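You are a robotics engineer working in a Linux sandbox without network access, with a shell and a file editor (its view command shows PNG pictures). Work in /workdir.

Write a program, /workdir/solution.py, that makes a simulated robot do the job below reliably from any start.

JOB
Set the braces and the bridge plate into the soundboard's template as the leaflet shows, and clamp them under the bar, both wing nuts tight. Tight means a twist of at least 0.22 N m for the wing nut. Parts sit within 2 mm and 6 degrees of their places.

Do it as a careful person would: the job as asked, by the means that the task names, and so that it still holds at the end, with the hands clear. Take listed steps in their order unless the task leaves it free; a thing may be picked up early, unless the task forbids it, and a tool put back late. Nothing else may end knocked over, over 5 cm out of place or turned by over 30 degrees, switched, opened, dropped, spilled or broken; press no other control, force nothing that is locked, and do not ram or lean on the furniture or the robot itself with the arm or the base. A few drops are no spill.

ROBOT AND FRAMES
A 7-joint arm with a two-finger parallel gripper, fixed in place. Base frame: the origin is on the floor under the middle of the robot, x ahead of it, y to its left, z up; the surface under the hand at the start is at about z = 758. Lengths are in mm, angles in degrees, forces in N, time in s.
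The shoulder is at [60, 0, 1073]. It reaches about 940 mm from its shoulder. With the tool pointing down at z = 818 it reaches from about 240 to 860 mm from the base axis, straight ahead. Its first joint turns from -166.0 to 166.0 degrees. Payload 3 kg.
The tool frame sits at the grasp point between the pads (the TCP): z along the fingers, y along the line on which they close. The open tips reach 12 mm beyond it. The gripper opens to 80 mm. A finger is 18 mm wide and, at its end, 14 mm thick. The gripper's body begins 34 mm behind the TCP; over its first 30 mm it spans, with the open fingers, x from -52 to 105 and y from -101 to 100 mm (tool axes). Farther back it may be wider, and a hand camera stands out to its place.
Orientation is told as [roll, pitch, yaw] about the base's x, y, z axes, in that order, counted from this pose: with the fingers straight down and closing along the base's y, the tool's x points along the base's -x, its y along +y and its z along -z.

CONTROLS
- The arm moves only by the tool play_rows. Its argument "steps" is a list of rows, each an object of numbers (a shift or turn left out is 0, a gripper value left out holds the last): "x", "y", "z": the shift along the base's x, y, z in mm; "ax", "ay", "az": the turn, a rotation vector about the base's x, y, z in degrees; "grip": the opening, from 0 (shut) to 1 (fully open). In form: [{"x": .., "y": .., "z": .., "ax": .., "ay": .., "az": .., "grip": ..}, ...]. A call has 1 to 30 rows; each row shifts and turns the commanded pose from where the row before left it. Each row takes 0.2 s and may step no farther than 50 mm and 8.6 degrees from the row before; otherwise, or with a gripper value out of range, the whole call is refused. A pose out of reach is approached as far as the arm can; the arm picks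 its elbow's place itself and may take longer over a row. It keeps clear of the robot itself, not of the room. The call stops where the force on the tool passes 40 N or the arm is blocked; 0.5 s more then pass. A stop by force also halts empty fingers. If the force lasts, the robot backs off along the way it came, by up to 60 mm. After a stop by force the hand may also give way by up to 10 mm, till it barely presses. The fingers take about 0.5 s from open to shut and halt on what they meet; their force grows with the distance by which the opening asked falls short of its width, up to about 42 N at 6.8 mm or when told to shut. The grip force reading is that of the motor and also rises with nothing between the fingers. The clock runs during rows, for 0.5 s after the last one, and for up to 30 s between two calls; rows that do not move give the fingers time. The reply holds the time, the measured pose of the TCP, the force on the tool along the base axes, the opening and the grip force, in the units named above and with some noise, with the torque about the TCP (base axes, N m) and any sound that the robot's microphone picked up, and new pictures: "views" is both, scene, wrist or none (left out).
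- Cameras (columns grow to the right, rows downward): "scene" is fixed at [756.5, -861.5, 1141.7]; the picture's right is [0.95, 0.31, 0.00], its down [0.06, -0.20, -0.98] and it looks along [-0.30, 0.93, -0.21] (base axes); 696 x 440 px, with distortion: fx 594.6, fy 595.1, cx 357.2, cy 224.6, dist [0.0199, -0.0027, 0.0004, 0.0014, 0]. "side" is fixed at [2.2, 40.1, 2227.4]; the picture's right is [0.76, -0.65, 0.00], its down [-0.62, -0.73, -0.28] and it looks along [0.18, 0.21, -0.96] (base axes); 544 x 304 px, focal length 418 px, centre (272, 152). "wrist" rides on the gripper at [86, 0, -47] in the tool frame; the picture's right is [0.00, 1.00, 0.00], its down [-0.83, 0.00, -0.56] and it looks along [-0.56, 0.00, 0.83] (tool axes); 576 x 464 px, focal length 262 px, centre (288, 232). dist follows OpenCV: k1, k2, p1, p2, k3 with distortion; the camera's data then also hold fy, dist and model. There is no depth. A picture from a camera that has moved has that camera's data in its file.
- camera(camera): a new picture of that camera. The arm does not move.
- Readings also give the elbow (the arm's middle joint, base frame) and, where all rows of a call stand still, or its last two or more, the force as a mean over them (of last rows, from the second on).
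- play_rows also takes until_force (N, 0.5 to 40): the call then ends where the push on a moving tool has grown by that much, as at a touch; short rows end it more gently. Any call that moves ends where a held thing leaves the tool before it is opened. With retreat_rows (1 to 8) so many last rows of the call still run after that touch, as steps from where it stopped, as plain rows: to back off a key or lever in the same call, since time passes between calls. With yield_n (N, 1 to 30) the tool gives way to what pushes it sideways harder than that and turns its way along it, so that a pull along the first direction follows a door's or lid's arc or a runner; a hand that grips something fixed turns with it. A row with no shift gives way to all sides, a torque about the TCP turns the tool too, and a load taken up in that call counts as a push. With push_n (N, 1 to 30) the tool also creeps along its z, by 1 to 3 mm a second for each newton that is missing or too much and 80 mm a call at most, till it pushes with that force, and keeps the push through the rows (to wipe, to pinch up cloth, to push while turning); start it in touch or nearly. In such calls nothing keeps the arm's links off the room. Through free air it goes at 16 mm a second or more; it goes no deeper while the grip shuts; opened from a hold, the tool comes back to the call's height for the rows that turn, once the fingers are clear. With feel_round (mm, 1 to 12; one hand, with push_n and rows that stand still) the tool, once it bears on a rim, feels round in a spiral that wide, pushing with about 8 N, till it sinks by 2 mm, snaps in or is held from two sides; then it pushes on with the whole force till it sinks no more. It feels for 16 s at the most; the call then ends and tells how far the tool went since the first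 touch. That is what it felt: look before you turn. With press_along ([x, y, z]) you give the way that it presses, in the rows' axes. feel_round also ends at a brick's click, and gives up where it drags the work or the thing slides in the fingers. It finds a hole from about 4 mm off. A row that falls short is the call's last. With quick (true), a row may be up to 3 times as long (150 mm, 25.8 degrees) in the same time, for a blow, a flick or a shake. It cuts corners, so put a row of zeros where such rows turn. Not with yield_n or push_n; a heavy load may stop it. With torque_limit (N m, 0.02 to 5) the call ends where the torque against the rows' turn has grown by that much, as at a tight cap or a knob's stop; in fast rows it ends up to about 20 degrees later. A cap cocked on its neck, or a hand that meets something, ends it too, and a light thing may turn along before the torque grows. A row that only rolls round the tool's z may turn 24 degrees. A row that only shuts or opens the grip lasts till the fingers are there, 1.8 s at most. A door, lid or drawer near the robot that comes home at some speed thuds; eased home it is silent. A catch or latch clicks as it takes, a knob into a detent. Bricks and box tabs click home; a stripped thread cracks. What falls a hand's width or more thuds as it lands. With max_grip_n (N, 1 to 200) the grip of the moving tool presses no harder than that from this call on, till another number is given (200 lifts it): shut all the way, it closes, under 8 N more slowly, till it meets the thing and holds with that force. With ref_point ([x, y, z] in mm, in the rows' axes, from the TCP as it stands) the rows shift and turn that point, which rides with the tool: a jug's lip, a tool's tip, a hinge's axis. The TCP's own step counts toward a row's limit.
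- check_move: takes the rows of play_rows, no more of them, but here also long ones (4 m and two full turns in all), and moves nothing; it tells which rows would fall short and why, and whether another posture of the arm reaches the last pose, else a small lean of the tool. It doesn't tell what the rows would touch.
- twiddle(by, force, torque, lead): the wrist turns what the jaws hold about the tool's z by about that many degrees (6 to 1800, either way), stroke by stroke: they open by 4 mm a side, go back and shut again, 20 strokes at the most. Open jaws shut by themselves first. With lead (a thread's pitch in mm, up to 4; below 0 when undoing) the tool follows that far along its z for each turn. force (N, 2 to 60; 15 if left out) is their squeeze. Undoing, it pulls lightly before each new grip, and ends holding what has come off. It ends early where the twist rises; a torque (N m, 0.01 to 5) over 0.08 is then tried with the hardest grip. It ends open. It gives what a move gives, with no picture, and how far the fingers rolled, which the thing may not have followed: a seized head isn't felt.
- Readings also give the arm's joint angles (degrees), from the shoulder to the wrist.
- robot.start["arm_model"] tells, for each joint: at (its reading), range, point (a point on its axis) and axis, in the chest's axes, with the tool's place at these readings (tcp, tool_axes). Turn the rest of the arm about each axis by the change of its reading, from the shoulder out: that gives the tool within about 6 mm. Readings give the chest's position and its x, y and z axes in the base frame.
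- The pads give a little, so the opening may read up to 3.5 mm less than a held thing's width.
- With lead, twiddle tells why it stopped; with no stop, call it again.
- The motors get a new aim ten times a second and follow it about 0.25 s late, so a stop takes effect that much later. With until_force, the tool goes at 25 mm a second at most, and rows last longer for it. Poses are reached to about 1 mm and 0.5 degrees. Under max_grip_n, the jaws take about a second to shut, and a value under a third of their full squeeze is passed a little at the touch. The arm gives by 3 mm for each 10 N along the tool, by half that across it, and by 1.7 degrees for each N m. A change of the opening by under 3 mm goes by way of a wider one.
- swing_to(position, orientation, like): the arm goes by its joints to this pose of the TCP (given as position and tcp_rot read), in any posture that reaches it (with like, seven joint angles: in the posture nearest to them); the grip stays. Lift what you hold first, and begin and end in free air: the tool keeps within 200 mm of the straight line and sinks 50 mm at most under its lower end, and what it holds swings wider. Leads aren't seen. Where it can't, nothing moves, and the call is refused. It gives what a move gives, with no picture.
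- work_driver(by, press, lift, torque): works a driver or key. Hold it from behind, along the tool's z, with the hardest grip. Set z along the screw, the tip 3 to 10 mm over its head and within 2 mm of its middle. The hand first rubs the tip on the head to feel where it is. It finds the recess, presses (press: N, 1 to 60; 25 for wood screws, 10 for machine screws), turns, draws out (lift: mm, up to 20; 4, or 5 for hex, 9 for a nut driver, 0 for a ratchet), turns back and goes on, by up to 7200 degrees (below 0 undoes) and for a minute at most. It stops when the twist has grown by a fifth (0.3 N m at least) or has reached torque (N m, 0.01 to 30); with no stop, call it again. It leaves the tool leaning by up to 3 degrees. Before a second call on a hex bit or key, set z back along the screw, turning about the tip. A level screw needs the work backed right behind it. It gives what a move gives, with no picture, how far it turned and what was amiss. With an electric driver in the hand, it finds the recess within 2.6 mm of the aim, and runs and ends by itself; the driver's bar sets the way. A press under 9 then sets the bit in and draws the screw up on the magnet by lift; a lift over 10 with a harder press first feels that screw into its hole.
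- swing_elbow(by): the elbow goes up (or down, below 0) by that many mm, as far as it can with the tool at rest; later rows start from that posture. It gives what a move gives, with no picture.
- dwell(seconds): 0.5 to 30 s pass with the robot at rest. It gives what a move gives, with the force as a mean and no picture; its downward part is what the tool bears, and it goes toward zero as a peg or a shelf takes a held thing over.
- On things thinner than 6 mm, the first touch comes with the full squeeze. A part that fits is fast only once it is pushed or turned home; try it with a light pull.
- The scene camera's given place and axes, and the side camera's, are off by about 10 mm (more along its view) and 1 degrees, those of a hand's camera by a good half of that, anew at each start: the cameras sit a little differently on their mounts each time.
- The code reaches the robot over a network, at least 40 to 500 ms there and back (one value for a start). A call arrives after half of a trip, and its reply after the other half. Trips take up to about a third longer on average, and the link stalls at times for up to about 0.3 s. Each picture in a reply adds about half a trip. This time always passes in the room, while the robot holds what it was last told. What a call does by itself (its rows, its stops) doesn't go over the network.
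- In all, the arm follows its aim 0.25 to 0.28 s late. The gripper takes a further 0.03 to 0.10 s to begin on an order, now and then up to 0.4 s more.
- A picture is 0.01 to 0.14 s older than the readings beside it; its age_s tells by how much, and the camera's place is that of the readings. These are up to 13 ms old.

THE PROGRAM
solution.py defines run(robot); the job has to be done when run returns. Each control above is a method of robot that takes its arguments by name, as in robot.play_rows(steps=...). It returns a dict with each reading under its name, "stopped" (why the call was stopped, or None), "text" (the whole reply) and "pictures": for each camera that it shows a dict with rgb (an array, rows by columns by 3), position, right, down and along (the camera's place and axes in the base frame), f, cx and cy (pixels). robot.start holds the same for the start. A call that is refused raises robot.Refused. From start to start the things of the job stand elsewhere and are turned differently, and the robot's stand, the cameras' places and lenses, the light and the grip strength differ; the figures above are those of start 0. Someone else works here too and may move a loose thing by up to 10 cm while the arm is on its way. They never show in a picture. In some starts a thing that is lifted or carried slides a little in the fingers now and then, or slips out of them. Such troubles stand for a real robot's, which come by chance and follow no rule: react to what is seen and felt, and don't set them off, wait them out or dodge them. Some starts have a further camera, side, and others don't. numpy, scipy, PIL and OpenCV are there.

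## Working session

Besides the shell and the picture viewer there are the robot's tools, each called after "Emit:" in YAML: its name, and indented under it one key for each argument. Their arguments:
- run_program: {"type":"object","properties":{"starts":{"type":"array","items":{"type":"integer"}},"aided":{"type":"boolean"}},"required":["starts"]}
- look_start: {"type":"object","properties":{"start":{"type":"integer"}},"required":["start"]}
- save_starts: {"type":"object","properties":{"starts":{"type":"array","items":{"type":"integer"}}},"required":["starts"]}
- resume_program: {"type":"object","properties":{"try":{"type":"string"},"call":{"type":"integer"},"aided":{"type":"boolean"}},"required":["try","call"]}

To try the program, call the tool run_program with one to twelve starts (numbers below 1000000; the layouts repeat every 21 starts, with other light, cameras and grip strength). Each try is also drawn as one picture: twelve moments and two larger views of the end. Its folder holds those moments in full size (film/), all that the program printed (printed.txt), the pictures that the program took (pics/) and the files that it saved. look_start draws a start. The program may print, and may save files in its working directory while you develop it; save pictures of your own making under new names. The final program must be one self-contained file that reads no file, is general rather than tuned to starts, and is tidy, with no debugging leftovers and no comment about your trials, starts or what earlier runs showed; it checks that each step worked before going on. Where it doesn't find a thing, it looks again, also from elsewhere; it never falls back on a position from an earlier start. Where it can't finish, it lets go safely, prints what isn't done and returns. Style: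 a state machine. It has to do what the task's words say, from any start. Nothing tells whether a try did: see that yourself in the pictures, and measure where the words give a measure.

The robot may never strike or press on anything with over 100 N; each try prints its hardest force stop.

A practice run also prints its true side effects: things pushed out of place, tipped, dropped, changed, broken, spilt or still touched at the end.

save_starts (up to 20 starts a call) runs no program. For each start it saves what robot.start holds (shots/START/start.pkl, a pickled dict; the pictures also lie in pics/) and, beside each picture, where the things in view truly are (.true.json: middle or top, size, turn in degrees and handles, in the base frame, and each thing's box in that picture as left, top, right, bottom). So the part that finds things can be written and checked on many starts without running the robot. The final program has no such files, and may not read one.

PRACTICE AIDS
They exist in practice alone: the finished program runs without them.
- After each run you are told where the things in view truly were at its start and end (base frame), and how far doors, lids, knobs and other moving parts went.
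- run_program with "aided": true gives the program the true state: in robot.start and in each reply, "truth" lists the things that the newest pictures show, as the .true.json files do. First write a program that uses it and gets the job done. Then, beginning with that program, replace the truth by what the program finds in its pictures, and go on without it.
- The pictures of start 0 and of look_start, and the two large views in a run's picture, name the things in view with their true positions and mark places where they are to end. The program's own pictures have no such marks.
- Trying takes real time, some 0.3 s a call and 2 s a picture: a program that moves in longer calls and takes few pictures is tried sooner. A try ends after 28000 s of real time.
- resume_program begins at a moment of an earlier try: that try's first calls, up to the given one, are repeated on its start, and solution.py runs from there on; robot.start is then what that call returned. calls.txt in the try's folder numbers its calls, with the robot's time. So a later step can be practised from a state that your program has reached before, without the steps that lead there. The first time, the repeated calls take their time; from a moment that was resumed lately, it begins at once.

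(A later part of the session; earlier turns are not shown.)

```bash
cd /workdir && cat dev/src/10_model.py dev/src/50_arm.py; cat dev/s.py; cat dev/tail_log.py; cat dev/build.py
```

```text
"""Dry fit of a soundboard: set the bridge plate and the braces, then clamp them under the bar.

Lengths are in mm and angles in degrees. Poses are 4 x 4 matrices. Once the hand camera is
calibrated they are given in the board frame: its origin lies on the bench under the middle of
the work board, x points to the neck end, y to the side of the red dot, and z up.
"""
from collections import namedtuple
from contextlib import suppress
from dataclasses import dataclass
from functools import cache, cached_property
from itertools import product

import cv2
import numpy as np
from numpy.linalg import inv, norm
from scipy.ndimage import gaussian_filter1d, map_coordinates
from scipy.optimize import least_squares
from scipy.spatial.transform import Rotation


class Trouble(Exception):
    """A step did not work."""


# ---------------------------------------------------------------------------- geometry

def pose(x=0.0, y=0.0, z=0.0, yaw=0.0, pitch=0.0, roll=0.0):
    matrix = np.eye(4)
    matrix[:3, :3] = Rotation.from_euler('xyz', [roll, pitch, yaw], degrees=True).as_matrix()
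    matrix[:3, 3] = x, y, z
    return matrix


def motion(step):
    """The pose of a shift and a rotation vector, given as six numbers."""
    matrix = np.eye(4)
    matrix[:3, :3] = Rotation.from_rotvec(step[3:], degrees=True).as_matrix()
    matrix[:3, 3] = step[:3]
    return matrix


def step_between(start, end):
    """The shift and the rotation vector from one pose to another, in their common frame."""
    turn = Rotation.from_matrix(end[:3, :3] @ start[:3, :3].T).as_rotvec(degrees=True)
    return np.r_[end[:3, 3] - start[:3, 3], turn]


def stepped(start, step):
    """The inverse of step_between."""
    end = motion(step)
    end[:3, :3] = end[:3, :3] @ start[:3, :3]
    end[:3, 3] += start[:3, 3]
    return end


def raised(start, height):
    return pose(z=height) @ start


def apply(matrix, points):
    return np.asarray(points, float) @ matrix[:3, :3].T + matrix[:3, 3]


def bearing(vector):
    return float(np.degrees(np.arctan2(vector[1], vector[0])))


def wrap(angle):
    return (angle + 180) % 360 - 180


def rectangle(length, width):
    return np.array([[-1, -1], [1, -1], [1, 1], [-1, 1]]) * [length / 2, width / 2]


def circle(radius, corners):
    angles = np.arange(corners) * 2 * np.pi / corners
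    return radius * np.c_[np.cos(angles), np.sin(angles)]


def at_height(points, z):
    return np.c_[points, np.broadcast_to(z, len(points))]


def lattice(xs, ys, zs, spacing):
    """Points that fill a box."""
    axes = [np.linspace(low, high, int(np.ceil((high - low) / spacing)) + 1)
            for low, high in (xs, ys, zs)]
    return np.stack(np.meshgrid(*axes), -1).reshape(-1, 3)


class Prism:
    """A convex polygon drawn out along a vector."""

    def __init__(self, polygon, extent):
        polygon = np.asarray(polygon, float)
        n = len(polygon)
        self.corners = np.r_[polygon, polygon + extent]
        faces = [range(n), range(n, 2 * n)]
        faces += [(i, (i + 1) % n, n + (i + 1) % n, n + i) for i in range(n)]
        self.faces = [self.corners[list(face)] for face in faces]
        normals = []
        for face in self.faces:
            normal = np.cross(face[1] - face[0], face[2] - face[1])
            outward = np.sign(normal @ (face.mean(0) - self.corners.mean(0)))
            normals.append(normal * outward / norm(normal))
        self.normals = np.array(normals)
        # Each edge: its two corners and its two faces.
        self.edges = [edge for i in range(n) for edge in (
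            (i, (i + 1) % n, 0, 2 + i), (n + i, n + (i + 1) % n, 1, 2 + i),
            (i, n + i, 2 + i, 2 + (i - 1) % n))]

    def moved(self, matrix):
        polygon, far_end = np.split(apply(matrix, self.corners), 2)
        return Prism(polygon, far_end[0] - polygon[0])


def slab(outline, bottom, top):
    return Prism(at_height(outline, bottom), (0, 0, top - bottom))


def upright(profile, width):
    """A prism whose profile stands in the x-z plane."""
    return Prism([(x, -width / 2, z) for x, z in profile], (0, width, 0))


# ---------------------------------------------------------------------------- the kit

@dataclass(frozen=True, eq=False)
class Kind:
    """A kind of part. Its frame: x along its length, the origin in the middle of its underside."""
    name: str
    length: float
    width: float
    height: float
    solids: tuple
    colour: str = 'spruce'
    mark: str = None
    toppled_from: 'Kind' = None
    tilt: float = 0.0       # of a toppled nut's axis, from the vertical toward x

    def top(self, x):
        """Its height at x along its length."""
        if self.colour != 'spruce' or self.toppled_from:
            return self.height
        half = self.length / 2
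        return float(np.interp(abs(x), [half - taper(self.length), half], [self.height, BRACE_END]))


def taper(length):
    return min(38.0, 0.3 * length)


def brace_profile(length, height):
    end, flat = length / 2, length / 2 - taper(length)
    return np.array([(-end, 0), (end, 0), (end, BRACE_END), (flat, height), (-flat, height),
                     (-end, BRACE_END)])


def brace(name, length, width, height, mark=None):
    solids = [upright(brace_profile(length, height), width)]
    if mark:
        solids.append(slab(rectangle(16, width) + (MARK_X, 0), height - 6, height))
    return Kind(name, length, width, height, tuple(solids), mark=mark)


def set_down(solids, turn):
    """A turn, raised so that the solids turned by it touch the floor."""
    return raised(turn, -min(apply(turn, solid.corners)[:, 2].min() for solid in solids))


def toppled_nut(tilt, roll):
    turn = set_down(NUT.solids, pose(roll=roll) @ pose(pitch=tilt) @ pose(z=-HUB_HEIGHT, yaw=90))
    solids = tuple(solid.moved(turn) for solid in NUT.solids)
    size = np.ptp(np.concatenate([solid.corners for solid in solids]), axis=0)
    return Kind(NUT.name, *np.round(size).astype(int).tolist(), solids, NUT.colour, None, NUT, tilt)


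@cache
def postures(kind):
    """A kind of part, upright and as it may lie after a fall.

    A tall brace lies on its side (its foot toward -y) or on its back, a nut on both wings or on one.
    """
    if kind is NUT:
        return [kind, toppled_nut(123, 0), toppled_nut(90, 20), toppled_nut(90, -20)]
    if kind.colour != 'spruce' or kind.width > kind.height:
        return [kind]
    name, length, width, height = kind.name, kind.length, kind.width, kind.height
    on_side = slab(brace_profile(length, height) - (0, height / 2), 0, width)
    on_back = upright((0, height) - brace_profile(length, height), width)
    return [kind, Kind(name, length, height, width, (on_side,), toppled_from=kind),
            Kind(name, length, width, height, (on_back,), toppled_from=kind)]


def plate_outline(margin=0.0):
    long, short = 60 + margin * 2.41, 36 + margin * 0.41
    return np.array([(-long, -12 - margin), (long, -12 - margin),
                     (short, 12 + margin), (-short, 12 + margin)])


def wing(side):
    return upright([(side * x, z) for x, z in
                    [(7, 0.8), (11.8, 3.1), (18.9, 12.3), (18.5, 18.5), (14, 18.9), (7, 9.6)]], 2.8)


BRACE_END = 7.0
MARK_X, NOTCH_X = 66.0, 30.0
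HUB_HEIGHT = 9.5
RED = brace('red-marked cross brace', 230, 8, 16, 'red')
BLUE = brace('blue-marked cross brace', 230, 8, 16, 'blue')
SHOULDER = brace('wide shoulder brace', 160, 12, 16)
LONG_BAR = brace('long tone bar', 150, 8, 16)
SHORT_BAR = brace('short tone bar', 118, 8, 16)
GRAFT = brace('flat neck graft', 96, 18, 9)
FINGER = brace('finger brace', 40, 7, 13)
PLATE = Kind('bridge plate', 120, 24, 5, (slab(plate_outline(), 0, 5),), 'red')
CLAMP = Kind('clamp bar', 434, 28, 18, (slab(rectangle(434, 28), 0, 18),), 'brown')
NUT = Kind('wing nut', 38, 16, 19, (slab(circle(8, 12), 0, HUB_HEIGHT), wing(1), wing(-1)), 'steel')
REST = Kind('bridge plate rest', 100, 36, 14,
            (slab(rectangle(100, 36), 0, 4),
             *(slab(rectangle(5, 28) + (x, 0), 4, 14) for x in (-26, 26))), 'brown')

LEAFLET_SLOPE = 0.51
BOARD_TOP, SLOT_FLOOR, TEMPLATE_TOP, BLOCK_TOP, STUD_TOP = 18.0, 20.5, 24.0, 36.2, 68.0
SLOT_PLAY = 0.5
STUD_X = (-202.0, 202.0)
BOARD_SIZE = (450, 284)
FIXTURE = [slab(rectangle(*BOARD_SIZE), 0, BOARD_TOP),
           *(slab(rectangle(24, 28) + (x, 0), BOARD_TOP, BLOCK_TOP) for x in STUD_X),
           *(slab(circle(4, 8) + (x, 0), BLOCK_TOP, STUD_TOP) for x in STUD_X)]
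HALF_TEMPLATE = np.array([(-175, 30), (-171, 60), (-150, 99), (-120, 122), (-90, 129), (-50, 127), (-25, 117),
                          (25, 87), (48, 82), (120, 96), (148, 89), (166, 71), (174, 35)])
TEMPLATE = np.r_[HALF_TEMPLATE, HALF_TEMPLATE[::-1] * (1, -1)]
SOUND_HOLE = circle(34, 24) + (76, 0)
THREAD_PITCH = 1.25
DOTS = {'red': np.array([60, 59.5, TEMPLATE_TOP]), 'blue': np.array([60, -59.5, TEMPLATE_TOP])}
CROSSING = np.array([18.05, 0.0])

# The leaflet's order. Within its last step for braces the low graft goes first, since a finger
# does not fit between the two.
SLOTS = [
    (PLATE, pose(-48, 0, SLOT_FLOOR, -90)),
    (RED, pose(-3.16, -21.21, SLOT_FLOOR, 45)),
    (BLUE, pose(-3.16, 21.21, SLOT_FLOOR, -45)),
    (LONG_BAR, pose(-98, 6, SLOT_FLOOR, -75)),
    (SHORT_BAR, pose(-130, -14, SLOT_FLOOR, -72)),
    (FINGER, pose(-30.7, 92.7, SLOT_FLOOR, 45)),
    (FINGER, pose(-2.44, 64.43, SLOT_FLOOR, 45)),
    (FINGER, pose(-30.7, -92.7, SLOT_FLOOR, -45)),
    (FINGER, pose(-2.44, -64.43, SLOT_FLOOR, -45)),
    (GRAFT, pose(153.1, 0, SLOT_FLOOR, 90)),
    (SHOULDER, pose(126.1, 0, SLOT_FLOOR, 90)),
]
CLAMP_SEAT = pose(z=BLOCK_TOP)


@dataclass(eq=False)
class Thing:
    """A part as it was last seen."""
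    kind: Kind
    pose: np.ndarray

    @property
    def corners(self):
        return [apply(self.pose, solid.corners) for solid in self.kind.solids]

    @property
    def stance(self):
        """Its pose without any tilt about its length, as it will be between the pads."""
        return pose(*self.pose[:3, 3], bearing(self.pose[:3, 0]), -np.degrees(np.arcsin(self.pose[2, 0])))

    @property
    def underside(self):
        x, y = self.kind.length / 2, self.kind.width / 2
        return apply(self.pose, lattice((-x, x), (-y, y), (0, 0), 4))


# ---------------------------------------------------------------------------- the hand

DOWN = np.diag([-1.0, 1.0, -1.0, 1.0])
NOMINAL_MOUNT = np.array([[0, -0.8267, -0.5626, 85.7], [1, 0, 0, 0],
                          [0, -0.5626, 0.8267, -47.3], [0, 0, 0, 1]])
FULL_GAP = 80.0
TIP = 12.2
PAD_HALF_WIDTH = 9.0
# Sections of a finger: z, its inner and its outer face from the pad, and half of its width.
FINGER_LEVELS = [(TIP, 0, 14, 9), (-7, 0, 15, 9), (-26, 4, 28, 11), (-45, 0, 28, 12)]


def hand_pose(x, y, z, heading, pitch=0.0, roll=0.0):
    """The tool pointing down, its camera looking toward the heading."""
    return pose(x, y, z, heading, pitch, roll) @ DOWN


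def heading_and_lean(tool):
    """Splits a tool pose into a turn about the vertical and a lean (a rotation vector)."""
    axis = np.cross([0, 0, -1.0], tool[:3, 2])
    lean = axis / max(norm(axis), 1e-9) * np.degrees(np.arccos(np.clip(-tool[2, 2], -1, 1)))
    level = Rotation.from_rotvec(-lean, degrees=True).apply(-tool[:3, 0])
    return bearing(level), lean


def finger_blocks(gap):
    """Convex pieces that enclose the two fingers, as corner points in the tool frame."""
    return [np.array([(sx * half, side * (gap / 2 + y), z) for z, inner, outer, half in pair
                      for y in (inner, outer) for sx in (-1, 1)])
            for side in (-1, 1) for pair in zip(FINGER_LEVELS, FINGER_LEVELS[1:])]


# ---------------------------------------------------------------------------- the arm

FELL_SHORT = 'out of reach, approached as far as the arm can'


class Arm:
    """Moves the tool to poses in the board frame and takes pictures."""

    def __init__(self, robot):
        self.robot = robot
        self.reading = robot.start
        # The stated mount may lie ahead of the nominal one, along the camera's view.
        nominal = self.read_pose() @ NOMINAL_MOUNT
        ahead = (robot.start['pictures']['wrist']['position'][2] - nominal[2, 3]) / nominal[2, 2]
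        self.stated_mount = NOMINAL_MOUNT @ pose(z=ahead)
        self.board, self.mount = np.eye(4), self.stated_mount
        self.bias = np.zeros(6)
        self.first_view = self.view_of(robot.start)
        self.aim = self.tool
        model = robot.start['arm_model']
        self.shoulder_in_base = np.add(robot.start['chest position'], model['point'][0])

    def read_pose(self):
        return hand_pose(*self.reading['position'], *self.reading['tcp_rot'][::-1])

    @property
    def tool(self):
        """The measured pose of the tool, in agreement with the camera's poses."""
        return inv(self.board) @ stepped(self.read_pose(), self.bias)

    @property
    def shoulder(self):
        return apply(inv(self.board), self.shoulder_in_base)

    @property
    def gap(self):
        return self.reading['finger_gap']

    @property
    def force(self):
        """The force on the tool in the board's axes."""
        return self.board[:3, :3].T @ self.reading.get('mean force', self.reading['contact_force'])

    def adopt(self, board, mount):
        self.aim = inv(board) @ self.board @ self.aim
        self.board, self.mount = board, mount

    def view_of(self, reply):
        view = View(reply['pictures']['wrist'], self.gap, self.stated_mount, self.board, self.mount)
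        self.bias = step_between(self.read_pose(), view.tool_in_base)
        return view

    def look(self):
        """Lets the arm come to rest and takes a picture."""
        self.play([self.aim], views='wrist')
        return self.view_of(self.reading)

    def rows(self, path, gaps=None):
        rows = []
        for i, (start, end) in enumerate(zip([self.aim, *path], path)):
            step = step_between(self.board @ start, self.board @ end)
            rows.append(dict(zip(('x', 'y', 'z', 'ax', 'ay', 'az'), map(float, step))))
            if gaps is not None and i < len(gaps) and gaps[i] is not None:
                rows[-1]['grip'] = float(np.clip(gaps[i] / FULL_GAP, 0, 1))
        return rows

    def play(self, path, gaps=None, **options):
        """Goes through poses, one in each row. Returns why it stopped early, or None."""
        rows = self.rows(path, gaps)
        for first in range(0, len(rows), 30):
            self.reading = self.robot.play_rows(steps=rows[first:first + 30], **options)
            stopped = self.reading['stopped'] or self.reading.get(FELL_SHORT)
            if stopped:
                self.aim = self.tool
                if 'left the tool' in stopped:
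                    raise Trouble('the part has left the hand')
                return stopped
        self.aim = self.tool if 'push_n' in options else path[-1]
        return None

    def follow(self, path, gaps=None, **options):
        stopped = self.play(path, gaps, **options)
        if stopped:
            raise Trouble(f'the arm was stopped ({stopped})')

    def raise_elbow(self):
        """Left alone, the elbow drifts to one side until the first joint runs out of travel."""
        if abs(self.reading['joint angles'][2]) > 20:
            self.reading = self.robot.swing_elbow(by=300)
            self.aim = self.tool

    def unwind(self, place):
        """Takes an arm that is wound up back to its plain posture, at a place high in the air."""
        if abs(self.reading['joint angles'][2]) > 70:
            high = raised(self.aim, max(place[2, 3] - self.aim[2, 3], 0))
            self.play(line(self.aim, high) + arc(high, place, self.shoulder))
            position, orientation = self.reading['position'], self.reading['tcp_rot']
            like = [bearing(position - self.shoulder_in_base), 10, 0, 110, 0, 60, -45]
            with suppress(self.robot.Refused):
                self.reading = self.robot.swing_to(position=position, orientation=orientation, like=like)
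            self.aim = self.tool

    def set_gap(self, gap):
        self.follow([self.aim], [gap])

    def grip(self, force):
        self.follow([self.aim], [0], max_grip_n=force)

    def rise(self, height):
        self.follow(line(self.aim, raised(self.aim, height), 15))

    def correct(self, goal, tolerance):
        """Makes up for the error with which the free arm has come to rest at a goal."""
        for bound in tolerance * np.array([1, 2, 3]):
            error = step_between(self.tool, goal)
            if norm(error[:3]) < bound and norm(error[3:]) < bound / 2:
                return
            self.aim = self.tool
            if self.play([*line(self.aim, goal, 3), goal], until_force=5):
                return

    def lower(self, z, force, pace=1.5):
        """Goes straight down to a height. Tells whether it touched something on the way."""
        goal = raised(self.aim, z - self.tool[2, 3])
        return self.play(line(self.aim, goal, pace), until_force=force) is not None

    def press(self, path, force, **options):
        """Goes through poses while pushing straight down. Returns why it stopped early, or None."""
        return self.play(path, push_n=force, press_along=[0, 0, -1], **options)

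    def twist(self):
        """The torque against a clockwise turn, as a mean of some readings."""
        torques = []
        for _ in range(3):
            self.follow([self.aim])
            torques.append(self.reading['torque'][2])
        return np.mean(torques)


from load import *
import time
np.set_printoptions(precision=0,suppress=True,linewidth=200)
for run in ('040_start34','040_start47','033_start21','028_start16'):
    R=Run(run); B=Bench([R.view(i) for i in range(1,13)]); sh=R.d['shoulder']; print(run,sh)
    B.seated=[Thing(k,s) for k,s in SLOTS+[(CLAMP,CLAMP_SEAT)]]; room=B.room()
    for k in postures(NUT)[1:3]:
        for p in ((280,-160),(-275,-100),(0,-185),(450,0)):
            out=[];t0=time.time()
            for yaw in range(0,360,30):
                t=Thing(k,pose(*p,0,yaw)); w=footings(t,room,sh); g=plan_grasp(t,w,room,sh)
                if not g: out.append('none'); continue
                tilt=round(k.tilt-np.degrees(np.arctan2(g.seat[2,0],g.seat[2,2])))
                out.append(f'{tilt}:{round(norm(heading_and_lean(g.hold)[1]))}/{round(norm(heading_and_lean(g.seat@g.hold)[1]))}')
            print(k.tilt,p,*out,round((time.time()-t0)/12,1))

import pickle,time,sys,inspect
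np.set_printoptions(precision=2,suppress=True,linewidth=250)
_LOG=open('log.txt','w'); _FITS=[]; _SHOTS=[]; _J={}
def _log(*a): print(*a,file=_LOG,flush=True)
def _who():
    return '/'.join(f.function for f in inspect.stack(0)[2:7][::-1] if f.function not in('run','_play','_fit','follow','<module>','_state','<listcomp>'))
_fit0=fit
def _fit(thing,views,slack,*a,**k):
    out=_fit0(thing,views,slack,*a,**k); who=_who()
    if 'find_' not in who and 'trace' not in who:
        _log('   fit',who,thing.kind.name[:12],step_between(np.eye(4),inv(thing.pose)@out[0].pose),round(out[1],2),'pics',[v.index for v in views])
        _FITS.append((who,thing.kind.name+'~'*postures(thing.kind.toppled_from or thing.kind).index(thing.kind),thing.pose.copy(),out[0].pose.copy(),out[1],[v.index for v in views]))
    return out
fit=_fit
_trace0=trace
def trace(kind,trail,views,terrain):
    th,s=_trace0(kind,trail,views,terrain); j=_J['job']
    _log('   trace',kind.name[:12],'from',trail[0][:3,3],'to',trail[-1][:3,3],round(bearing(trail[-1][:3,0])),'->',th.pose[:3,3],Rotation.from_matrix(th.pose[:3,:3]).as_euler('xyz',degrees=True),(('','ON WINGS','SIDE+','SIDE-') if kind is NUT else ('','LYING','ON BACK'))[postures(kind).index(th.kind)],round(s,2),'pics',[v.index for v in views])
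    _FITS.append(('trace',kind.name+'~'*postures(kind).index(th.kind),trail[-1],th.pose.copy(),s,[v.index for v in views],trail,[(x.kind.name,x.pose.copy()) for x in j.bench.loose+j.bench.seated]))
    return th,s
_view0=Arm.view_of
def _view(self,reply):
    v=_view0(self,reply); v.index=len(_SHOTS)
    shot=dict(reply['pictures']['wrist']); shot['rgb']=cv2.imencode('.png',np.ascontiguousarray(shot['rgb']))[1]
    _SHOTS.append((shot,self.gap,_J.get('state'))); return v
Arm.view_of=_view
_play0=Arm.play
def _play(self,path,gaps=None,**o):
    try: st=_play0(self,path,gaps,**o)
    except Exception as e:
        _log('   EXC',_who(),e,'at',self.tool[:3,3],'gap',self.gap,'t',self.reading['clock'],self.reading['stopped']); raise
    if st or (set(o)-{'views'}):
        j=_J['job']; ref=j.grasp.seat@j.hold if j.hold is not None and j.grasp and _J['state'] in('seat','start_nut','press_home') else path[-1]
        _log('   play',_who(),{k:v for k,v in o.items()},(st or '').split(';')[0].replace('the force on the tool changed by as much as was asked','TOUCH')[8:90],step_between(ref,self.tool),'F',self.force,'T',self.reading['torque'],'gap',self.gap)
    if 'sound' in self.reading['text']: _log('   SOUND',[l for l in self.reading['text'].split('\n') if 'sound' in l])
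    return st
Arm.play=_play
def _wrap_state(name):
    f=getattr(Job,name)
    def _state(self):
        _J['state']=name; _J['job']=self; t=time.process_time()
        _log(name,self.steps[0][0].name if self.steps else '','t',self.arm.reading['clock'],'pic',len(_SHOTS))
        try: nxt=f(self)
        except Exception as e: _log('  TROUBLE',e); raise
        finally:
            pickle.dump(dict(shots=_SHOTS,fits=_FITS,board=self.arm.board,mount=self.arm.mount,stated=self.arm.stated_mount,shoulder=self.arm.shoulder),open('log.pkl','wb'))
        if name=='survey':
            _log('   loose',[(x.kind.name[:6],*np.round(x.pose[:3,3]).astype(int).tolist(),round(bearing(x.pose[:3,0]))) for x in self.bench.loose],'cpu',round(time.process_time()-t))
            _FITS.append(('bench',[(x.kind.name,x.pose.copy()) for x in self.bench.loose],[(x.kind.name,x.pose.copy()) for x in self.bench.seated],[k.name for k,_ in self.steps],len(_SHOTS)))
        if name=='choose' and nxt in(self.take,self.slide_clear):
            g=self.grasp; _log('   part',self.part.pose[:3,3],round(bearing(self.part.pose[:3,0])),'grasp',g and (g.hold[:3,3],round(heading_and_lean(g.hold)[0]),heading_and_lean(g.hold)[1][:2],g.gap,round(g.cost,1)),'slide',nxt==self.slide_clear and (self.slide[0].play,self.slide[0].skew,heading_and_lean(self.slide[0].hold)[1][:2],self.slide[1][:2,3]),'cpu',round(time.process_time()-t))
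        return nxt
    _state.__name__=name; setattr(Job,name,_state)
for _n in ('find_board calibrate survey choose slide_clear take carry seat check_seated start_nut run_nut_down recover finish inspect stand_up search press_home').split():
    if hasattr(Job,_n): _wrap_state(_n)
_JLOG=open('joints.txt','w')
_play1=Arm.play
def _play(self,path,gaps=None,**o):
    try: return _play1(self,path,gaps,**o)
    finally: print(self.reading['clock'],_J.get('state'),self.reading['joint angles'],self.reading['elbow'],self.reading['position'],self.reading['tcp_rot'][2],*[v for k,v in self.reading.items() if 'out of reach' in k],file=_JLOG,flush=True)
Arm.play=_play
import glob,sys
src=''.join(open(f).read() for f in sorted(glob.glob('/workdir/dev/src/*.py')))
open('/workdir/dev/sol.py','w').write(src)
for t in sys.argv[1:]: src+='\n'+open(f'/workdir/dev/tail_{t}.py').read()
open('/workdir/solution.py','w').write(src)
```

```bash
cd /workdir && python3 dev/build.py log && cd dev && timeout 550 python3 s.py
```

```text
040_start34 [  63. -582.  333.]
123 (280, -160) 25:32/66 25:32/66 25:32/66 123:0/0 123:0/0 123:0/0 123:0/0 25:32/66 25:32/66 25:32/66 25:32/66 25:32/66 0.7
123 (-275, -100) 123:0/0 123:0/0 123:0/0 25:32/66 123:0/0 123:4/4 123:0/0 123:0/0 25:32/66 25:32/66 25:32/66 123:8/8 1.0
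123 (0, -185) 25:32/66 123:20/20 123:0/0 123:0/0 123:0/0 123:20/20 123:0/0 25:32/66 25:32/66 25:32/66 25:32/66 25:32/66 0.8
123 (450, 0) 25:32/66 123:0/0 123:0/0 123:0/0 123:0/0 25:32/66 25:32/66 25:32/66 25:32/66 25:32/66 25:32/66 25:32/66 0.7
90 (280, -160) 5:24/61 5:24/61 5:40/45 5:40/45 15:28/47 5:24/61 5:24/61 5:24/61 5:24/61 5:24/61 5:24/61 5:24/61 0.2
90 (-275, -100) 5:24/61 5:24/61 15:28/47 5:24/61 15:12/63 5:40/45 5:40/45 5:40/45 5:24/61 5:24/61 5:24/61 5:24/61 0.2
90 (0, -185) 5:24/61 5:24/61 15:12/63 15:12/63 15:28/47 15:28/47 15:28/47 5:28/57 5:24/61 5:24/61 5:24/61 5:28/57 0.2
90 (450, 0) 5:24/61 5:24/61 15:12/63 25:20/45 5:40/45 5:40/45 5:24/61 5:24/61 5:24/61 5:24/61 5:24/61 5:24/61 0.2
040_start47 [ 119. -465.  333.]
123 (280, -160) 25:32/66 25:32/66 25:32/66 123:0/0 123:0/0 123:0/0 123:0/0 25:32/66 25:32/66 25:32/66 25:32/66 25:32/66 1.0
123 (-275, -100) 123:0/0 123:0/0 123:0/0 25:32/66 123:0/0 123:4/4 123:0/0 123:0/0 25:32/66 25:32/66 25:32/66 123:8/8 1.3
123 (0, -185) 25:32/66 123:20/20 123:0/0 123:0/0 123:0/0 123:20/20 123:0/0 25:32/66 25:32/66 25:32/66 25:32/66 25:32/66 0.8
123 (450, 0) 25:32/66 25:32/66 123:0/0 123:0/0 123:0/0 25:32/66 25:32/66 25:32/66 25:32/66 25:32/66 25:32/66 25:32/66 0.6
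90 (280, -160) 5:24/61 5:24/61 5:40/45 5:40/45 15:28/47 5:24/61 5:24/61 5:24/61 5:24/61 5:24/61 5:24/61 5:24/61 0.2
90 (-275, -100) 5:24/61 5:24/61 15:28/47 5:24/61 15:12/63 5:40/45 5:40/45 5:40/45 5:40/45 5:24/61 5:24/61 5:24/61 0.2
90 (0, -185) 5:24/61 5:24/61 15:12/63 15:12/63 15:28/47 15:28/47 15:28/47 5:40/45 5:24/61 5:24/61 5:24/61 5:28/57 0.2
90 (450, 0) 5:24/61 5:24/61 5:40/45 5:40/45 5:40/45 5:40/45 5:24/61 5:24/61 5:24/61 5:24/61 5:24/61 5:24/61 0.2
033_start21 [ 162. -483.  333.]
123 (280, -160) 25:32/66 25:32/66 25:32/66 123:0/0 123:0/0 123:0/0 123:0/0 25:32/66 25:32/66 25:32/66 25:32/66 25:32/66 0.7
123 (-275, -100) 123:0/0 123:0/0 123:0/0 25:32/66 123:0/0 123:4/4 123:0/0 123:0/0 25:32/66 25:32/66 25:32/66 123:8/8 0.9
123 (0, -185) 25:32/66 123:20/20 123:0/0 123:0/0 123:0/0 123:20/20 123:0/0 25:32/66 25:32/66 25:32/66 25:32/66 25:32/66 0.8
123 (450, 0) 25:32/66 25:32/66 25:32/66 123:0/0 123:0/0 25:32/66 25:32/66 25:32/66 25:32/66 25:32/66 25:32/66 25:32/66 0.6
90 (280, -160) 5:24/61 5:24/61 5:40/45 5:40/45 15:28/47 15:28/47 5:24/61 5:24/61 5:24/61 5:24/61 5:24/61 5:24/61 0.2
90 (-275, -100) 5:24/61 5:24/61 15:28/47 5:24/61 15:12/63 5:40/45 5:40/45 5:40/45 5:40/45 5:24/61 5:24/61 5:24/61 0.2
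90 (0, -185) 5:24/61 5:24/61 15:12/63 15:12/63 15:12/63 15:28/47 15:28/47 5:40/45 5:24/61 5:24/61 5:24/61 5:28/57 0.2
90 (450, 0) 5:24/61 5:24/61 5:40/45 5:40/45 5:40/45 5:40/45 5:24/61 5:24/61 5:24/61 5:24/61 5:24/61 5:24/61 0.2
028_start16 [  12. -533.  333.]
123 (280, -160) 25:32/66 25:32/66 123:0/0 123:0/0 123:0/0 123:0/0 123:0/0 25:32/66 25:32/66 25:32/66 25:32/66 25:32/66 0.8
123 (-275, -100) 123:0/0 123:0/0 123:0/0 25:32/66 123:0/0 123:4/4 123:0/0 25:32/66 25:32/66 25:32/66 25:32/66 123:8/8 1.3
123 (0, -185) 25:32/66 123:20/20 123:0/0 123:0/0 123:0/0 123:20/20 123:0/0 25:32/66 25:32/66 25:32/66 25:32/66 25:32/66 1.2
123 (450, 0) 25:32/66 123:0/0 123:0/0 123:0/0 123:0/0 25:32/66 25:32/66 25:32/66 25:32/66 25:32/66 25:32/66 25:32/66 0.8
90 (280, -160) 5:24/61 5:24/61 5:40/45 5:40/45 15:28/47 5:24/61 5:24/61 5:24/61 5:24/61 5:24/61 5:24/61 5:24/61 0.2
90 (-275, -100) 5:24/61 5:24/61 15:28/47 5:24/61 15:12/63 5:40/45 5:40/45 5:40/45 5:24/61 5:24/61 5:24/61 5:24/61 0.3
90 (0, -185) 5:24/61 5:24/61 15:12/63 15:12/63 15:28/47 15:28/47 5:24/61 5:28/57 5:24/61 5:24/61 5:24/61 5:28/57 0.3
90 (450, 0) 5:24/61 5:24/61 25:20/45 15:28/47 5:40/45 5:40/45 5:24/61 5:24/61 5:24/61 5:24/61 5:24/61 5:24/61 0.3
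```

```bash
cd /workdir
cp -r dev/src dev/src_ctx9; cat dev/health.py dev/lg.sh dev/nl.sh
```

```text
import sys,glob,re,ast,numpy as np
num=lambda s:[float(x) for x in re.findall(r'-?\d+\.?\d*(?:e-?\d+)?',s)]
for d in sorted(sum((glob.glob(f'/workdir/runs/{p}*') for p in sys.argv[1:]),[])):
    L=open(d+'/log.txt').read().split('\n'); J=open(d+'/joints.txt').read().split('\n')[:-1]
    js=np.array([num(l[l.index('['):l.index(']')]) for l in J])
    states=[l.split()[0] for l in L if l and l[0]!=' ']
    odd={s:states.count(s) for s in('slide_clear','stand_up','search','survey','press_home','inspect','recover','find_board') if states.count(s)>(s in('survey','inspect','find_board'))}
    cs=[(num(l[l.index('['):l.index(']')]),float(l[l.index(']')+1:].split()[0]),l.split()[2]) for l in L if 'fit check_seated' in l or 'fit inspect' in l]
    hv=[(float(l[l.index(']')+1:].split()[0]),l.split()[2]) for l in L if '/hover' in l]
    feels=[];cur=None
    for l in L:
        if l.startswith('seat '): cur=[l.split()[1],0]; feels.append(cur)
        if 'feel_round' in l and cur and 'seat' in l: cur[1]+=1
    print(d.split('/')[-1],odd,'short',sum('row' in l for l in J),'|j3|',abs(js[:,2]).max(),'j7',js[:,6].min(),js[:,6].max(),'j6',js[:,5].min())
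    print('   seated: min support',min((c[1],c[2]) for c in cs) if cs else None,'max off',max((max(map(abs,c[0][:3])),c[2]) for c in cs) if cs else None,'hover',min(hv),'feels',[f for f in feels if f[1]>1])
    for l in L:
        if 'TROUBLE' in l or 'SOUND' in l or 'passed' in l or ' trace' in l: print('  ',re.sub(' +',' ',l)[:170])
#!/bin/bash
# compact log: lg.sh RUNPREFIX
grep -v -E "^(choose|carry|check_seated)|correct|take/lower|loose|torque_limit': 0.2}  " $(ls -d /workdir/runs/$1* | head -1)/log.txt | sed -e "s/{'until_force': \([0-9]\)}//; s/[a-z_]*\/line_up\/regard_held\/fit_held/line/; s/take\/regard_held\/fit_held/lift/; s/ T \[.*gap/ gap/; s/np.float64//; s/array//g; s/it sank and bears again, or is held from two sides/SANK/; s/{'push_n': 8, 'feel_round': [0-9]}/feel/; s/slide False cpu [0-9]*//; s/  */ /g" | cut -c1-170
#!/bin/bash
awk '/^search/{s=1} /^survey/{s=0; print "SURVEY"} {if ($0 ~ /trace/ && !s) next; print}' $(ls -d /workdir/runs/$1* | head -1)/log.txt | grep -E "SURVEY|LAID|trace|tilt left|TROUBLE|part \[|fit take|take/lower" | sed -e 's/trace wing nut from.*->/->/; s/np.float64//; s/array//g; s/  */ /g; s/slide False cpu [0-9]*//; s/pics \[\([0-9]*\).*/p\1/; s/play take.lower {.until_force.: [0-9.]*}//; s/ F \[.*//; s/fit take.hover wing nut/hover/' | cut -c1-150
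```

Emit:
run_program:
  starts: [33,38,41]

```text
start 33: the program ran to its end; ended at 1098 s after 536 calls; force stops 0; side effects: none; picture: runs/045_start33/film.png
truly, at the start (base frame, mm): red-marked cross brace middle [132.0, 551.0, 748.0], turned 41.0 degrees; blue-marked cross brace middle [177.0, 662.0, 748.0], turned 45.0 degrees; wide shoulder brace middle [10.0, 609.0, 748.0], turned -94.0 degrees; long tone bar middle [127.0, 777.0, 748.0], turned 101.0 degrees; short tone bar middle [529.0, 153.0, 748.0], turned 42.0 degrees; finger brace middle [454.0, 82.0, 746.0], turned 52.0 degrees; finger brace middle [735.0, 225.0, 746.0], turned 94.0 degrees; finger brace middle [538.0, 20.0, 746.0], turned -157.0 degrees; finger brace middle [781.0, 114.0, 746.0], turned 130.0 degrees; flat neck graft middle [545.0, 106.0, 744.0], turned 28.0 degrees; bridge plate middle [639.0, 214.0, 756.0], turned 50.0 degrees; clamp bar middle [279.0, 263.0, 749.0], turned -46.0 degrees; wing nut middle [575.0, -24.0, 750.0], turned -93.0 degrees; wing nut middle [696.0, 305.0, 750.0], turned 45.0 degrees; bridge plate rest middle [639.0, 214.0, 747.0], turned -40.0 degrees
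truly, at the end (base frame, mm): red-marked cross brace middle [375.0, 408.0, 768.0], turned 0.0 degrees; blue-marked cross brace middle [406.0, 438.0, 768.0], turned -90.0 degrees; wide shoulder brace middle [482.0, 331.0, 768.0], turned -135.0 degrees; long tone bar middle [328.0, 495.0, 768.0], turned 60.0 degrees; short tone bar middle [291.0, 502.0, 768.0], turned 63.0 degrees; finger brace middle [436.0, 508.0, 767.0], turned 180.0 degrees; finger brace middle [305.0, 377.0, 767.0], turned 90.0 degrees; finger brace middle [346.0, 377.0, 767.0], turned -90.0 degrees; finger brace middle [436.0, 468.0, 767.0], turned 180.0 degrees; flat neck graft middle [501.0, 312.0, 765.0], turned 45.0 degrees; bridge plate middle [358.0, 454.0, 763.0], turned -46.0 degrees; clamp bar middle [393.0, 421.0, 785.0], turned -45.0 degrees; wing nut middle [535.0, 278.0, 804.0], turned -112.0 degrees; wing nut middle [250.0, 564.0, 804.0], turned 130.0 degrees; leaflet middle [657.0, 570.0, 873.0], turned -44.0 degrees
take: the finger brace is not where it was

start 38: the program ran to its end; ended at 1291 s after 578 calls; force stops 0; side effects: none; picture: runs/045_start38/film.png
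truly, at the start (base frame, mm): red-marked cross brace middle [152.0, 618.0, 748.0], turned 45.0 degrees; blue-marked cross brace middle [131.0, 688.0, 748.0], turned -133.0 degrees; wide shoulder brace middle [76.0, 693.0, 748.0], turned 46.0 degrees; long tone bar middle [70.0, 797.0, 748.0], turned -124.0 degrees; short tone bar middle [476.0, 212.0, 748.0], turned 42.0 degrees; finger brace middle [561.0, 152.0, 746.0], turned 130.0 degrees; finger brace middle [699.0, 366.0, 746.0], turned 33.0 degrees; finger brace middle [636.0, 373.0, 746.0], turned 152.0 degrees; finger brace middle [659.0, 180.0, 746.0], turned -92.0 degrees; flat neck graft middle [732.0, 128.0, 744.0], turned 47.0 degrees; bridge plate middle [677.0, 270.0, 756.0], turned 54.0 degrees; clamp bar middle [260.0, 363.0, 749.0], turned -42.0 degrees; wing nut middle [579.0, 214.0, 750.0], turned 2.0 degrees; wing nut middle [490.0, 150.0, 750.0], turned 131.0 degrees; bridge plate rest middle [677.0, 270.0, 747.0], turned -36.0 degrees
truly, at the end (base frame, mm): red-marked cross brace middle [375.0, 479.0, 768.0], turned 0.0 degrees; blue-marked cross brace middle [406.0, 508.0, 768.0], turned -90.0 degrees; wide shoulder brace middle [481.0, 403.0, 769.0], turned -135.0 degrees; long tone bar middle [327.0, 566.0, 768.0], turned 60.0 degrees; short tone bar middle [291.0, 574.0, 768.0], turned 63.0 degrees; finger brace middle [306.0, 447.0, 767.0], turned 90.0 degrees; finger brace middle [346.0, 447.0, 767.0], turned 90.0 degrees; finger brace middle [436.0, 538.0, 767.0], turned -180.0 degrees; finger brace middle [436.0, 579.0, 767.0], turned 0.0 degrees; flat neck graft middle [501.0, 383.0, 765.0], turned 45.0 degrees; bridge plate middle [359.0, 526.0, 763.0], turned -45.0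 degrees; clamp bar middle [260.0, 363.0, 749.0], turned -42.0 degrees; wing nut middle [579.0, 214.0, 750.0], turned 2.0 degrees; wing nut middle [490.0, 150.0, 750.0], turned 131.0 degrees; leaflet middle [559.0, 765.0, 873.0], turned -53.0 degrees
carry: the part has left the hand
take: the bridge plate is not between the fingers
carry: the part has left the hand
take: the finger brace is not where it was
seat: the wide shoulder brace is not between the fingers
recover: the part has left the hand
choose: the hand has no room at the wide shoulder brace
choose: the hand has no room at the wide shoulder brace
choose: the hand has no room at the wide shoulder brace
slide_clear: the top of the wide shoulder brace is not felt
choose: the hand has no room at the wide shoulder brace
choose: the hand has no room at the wide shoulder brace
choose: the hand has no room at the wide shoulder brace
choose: the hand has no room at the wide shoulder brace
choose: the hand has no room at the wide shoulder brace
Not done: wide shoulder brace, clamp bar, wing nut, wing nut

start 41: the program ran to its end; ended at 1158 s after 543 calls; force stops 0; side effects: none; picture: runs/045_start41/film.png
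truly, at the start (base frame, mm): red-marked cross brace middle [-8.0, 817.0, 748.0], turned 52.0 degrees; blue-marked cross brace middle [188.0, 750.0, 748.0], turned 46.0 degrees; wide shoulder brace middle [43.0, 737.0, 748.0], turned -118.0 degrees; long tone bar middle [166.0, 690.0, 748.0], turned -133.0 degrees; short tone bar middle [692.0, 428.0, 748.0], turned 152.0 degrees; finger brace middle [569.0, 281.0, 746.0], turned -165.0 degrees; finger brace middle [752.0, 324.0, 746.0], turned -152.0 degrees; finger brace middle [616.0, 279.0, 746.0], turned -144.0 degrees; finger brace middle [746.0, 245.0, 746.0], turned -5.0 degrees; flat neck graft middle [637.0, 195.0, 744.0], turned -31.0 degrees; bridge plate middle [641.0, 349.0, 756.0], turned 51.0 degrees; clamp bar middle [274.0, 398.0, 749.0], turned 141.0 degrees; wing nut middle [501.0, 319.0, 750.0], turned 23.0 degrees; wing nut middle [514.0, 205.0, 750.0], turned -129.0 degrees
truly, at the end (base frame, mm): red-marked cross brace middle [375.0, 550.0, 768.0], turned 0.0 degrees; blue-marked cross brace middle [405.0, 580.0, 768.0], turned -90.0 degrees; wide shoulder brace middle [482.0, 474.0, 768.0], turned 45.0 degrees; long tone bar middle [327.0, 635.0, 768.0], turned -120.0 degrees; short tone bar middle [291.0, 644.0, 768.0], turned -117.0 degrees; finger brace middle [436.0, 649.0, 767.0], turned -180.0 degrees; finger brace middle [345.0, 518.0, 767.0], turned -90.0 degrees; finger brace middle [437.0, 609.0, 767.0], turned 180.0 degrees; finger brace middle [306.0, 519.0, 767.0], turned 90.0 degrees; flat neck graft middle [501.0, 453.0, 765.0], turned 45.0 degrees; bridge plate middle [359.0, 597.0, 763.0], turned -45.0 degrees; clamp bar middle [393.0, 562.0, 785.0], turned 135.0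 degrees; wing nut middle [535.0, 419.0, 804.0], turned 111.0 degrees; wing nut middle [250.0, 705.0, 804.0], turned -56.0 degrees; leaflet middle [643.0, 687.0, 873.0], turned -47.0 degrees
```

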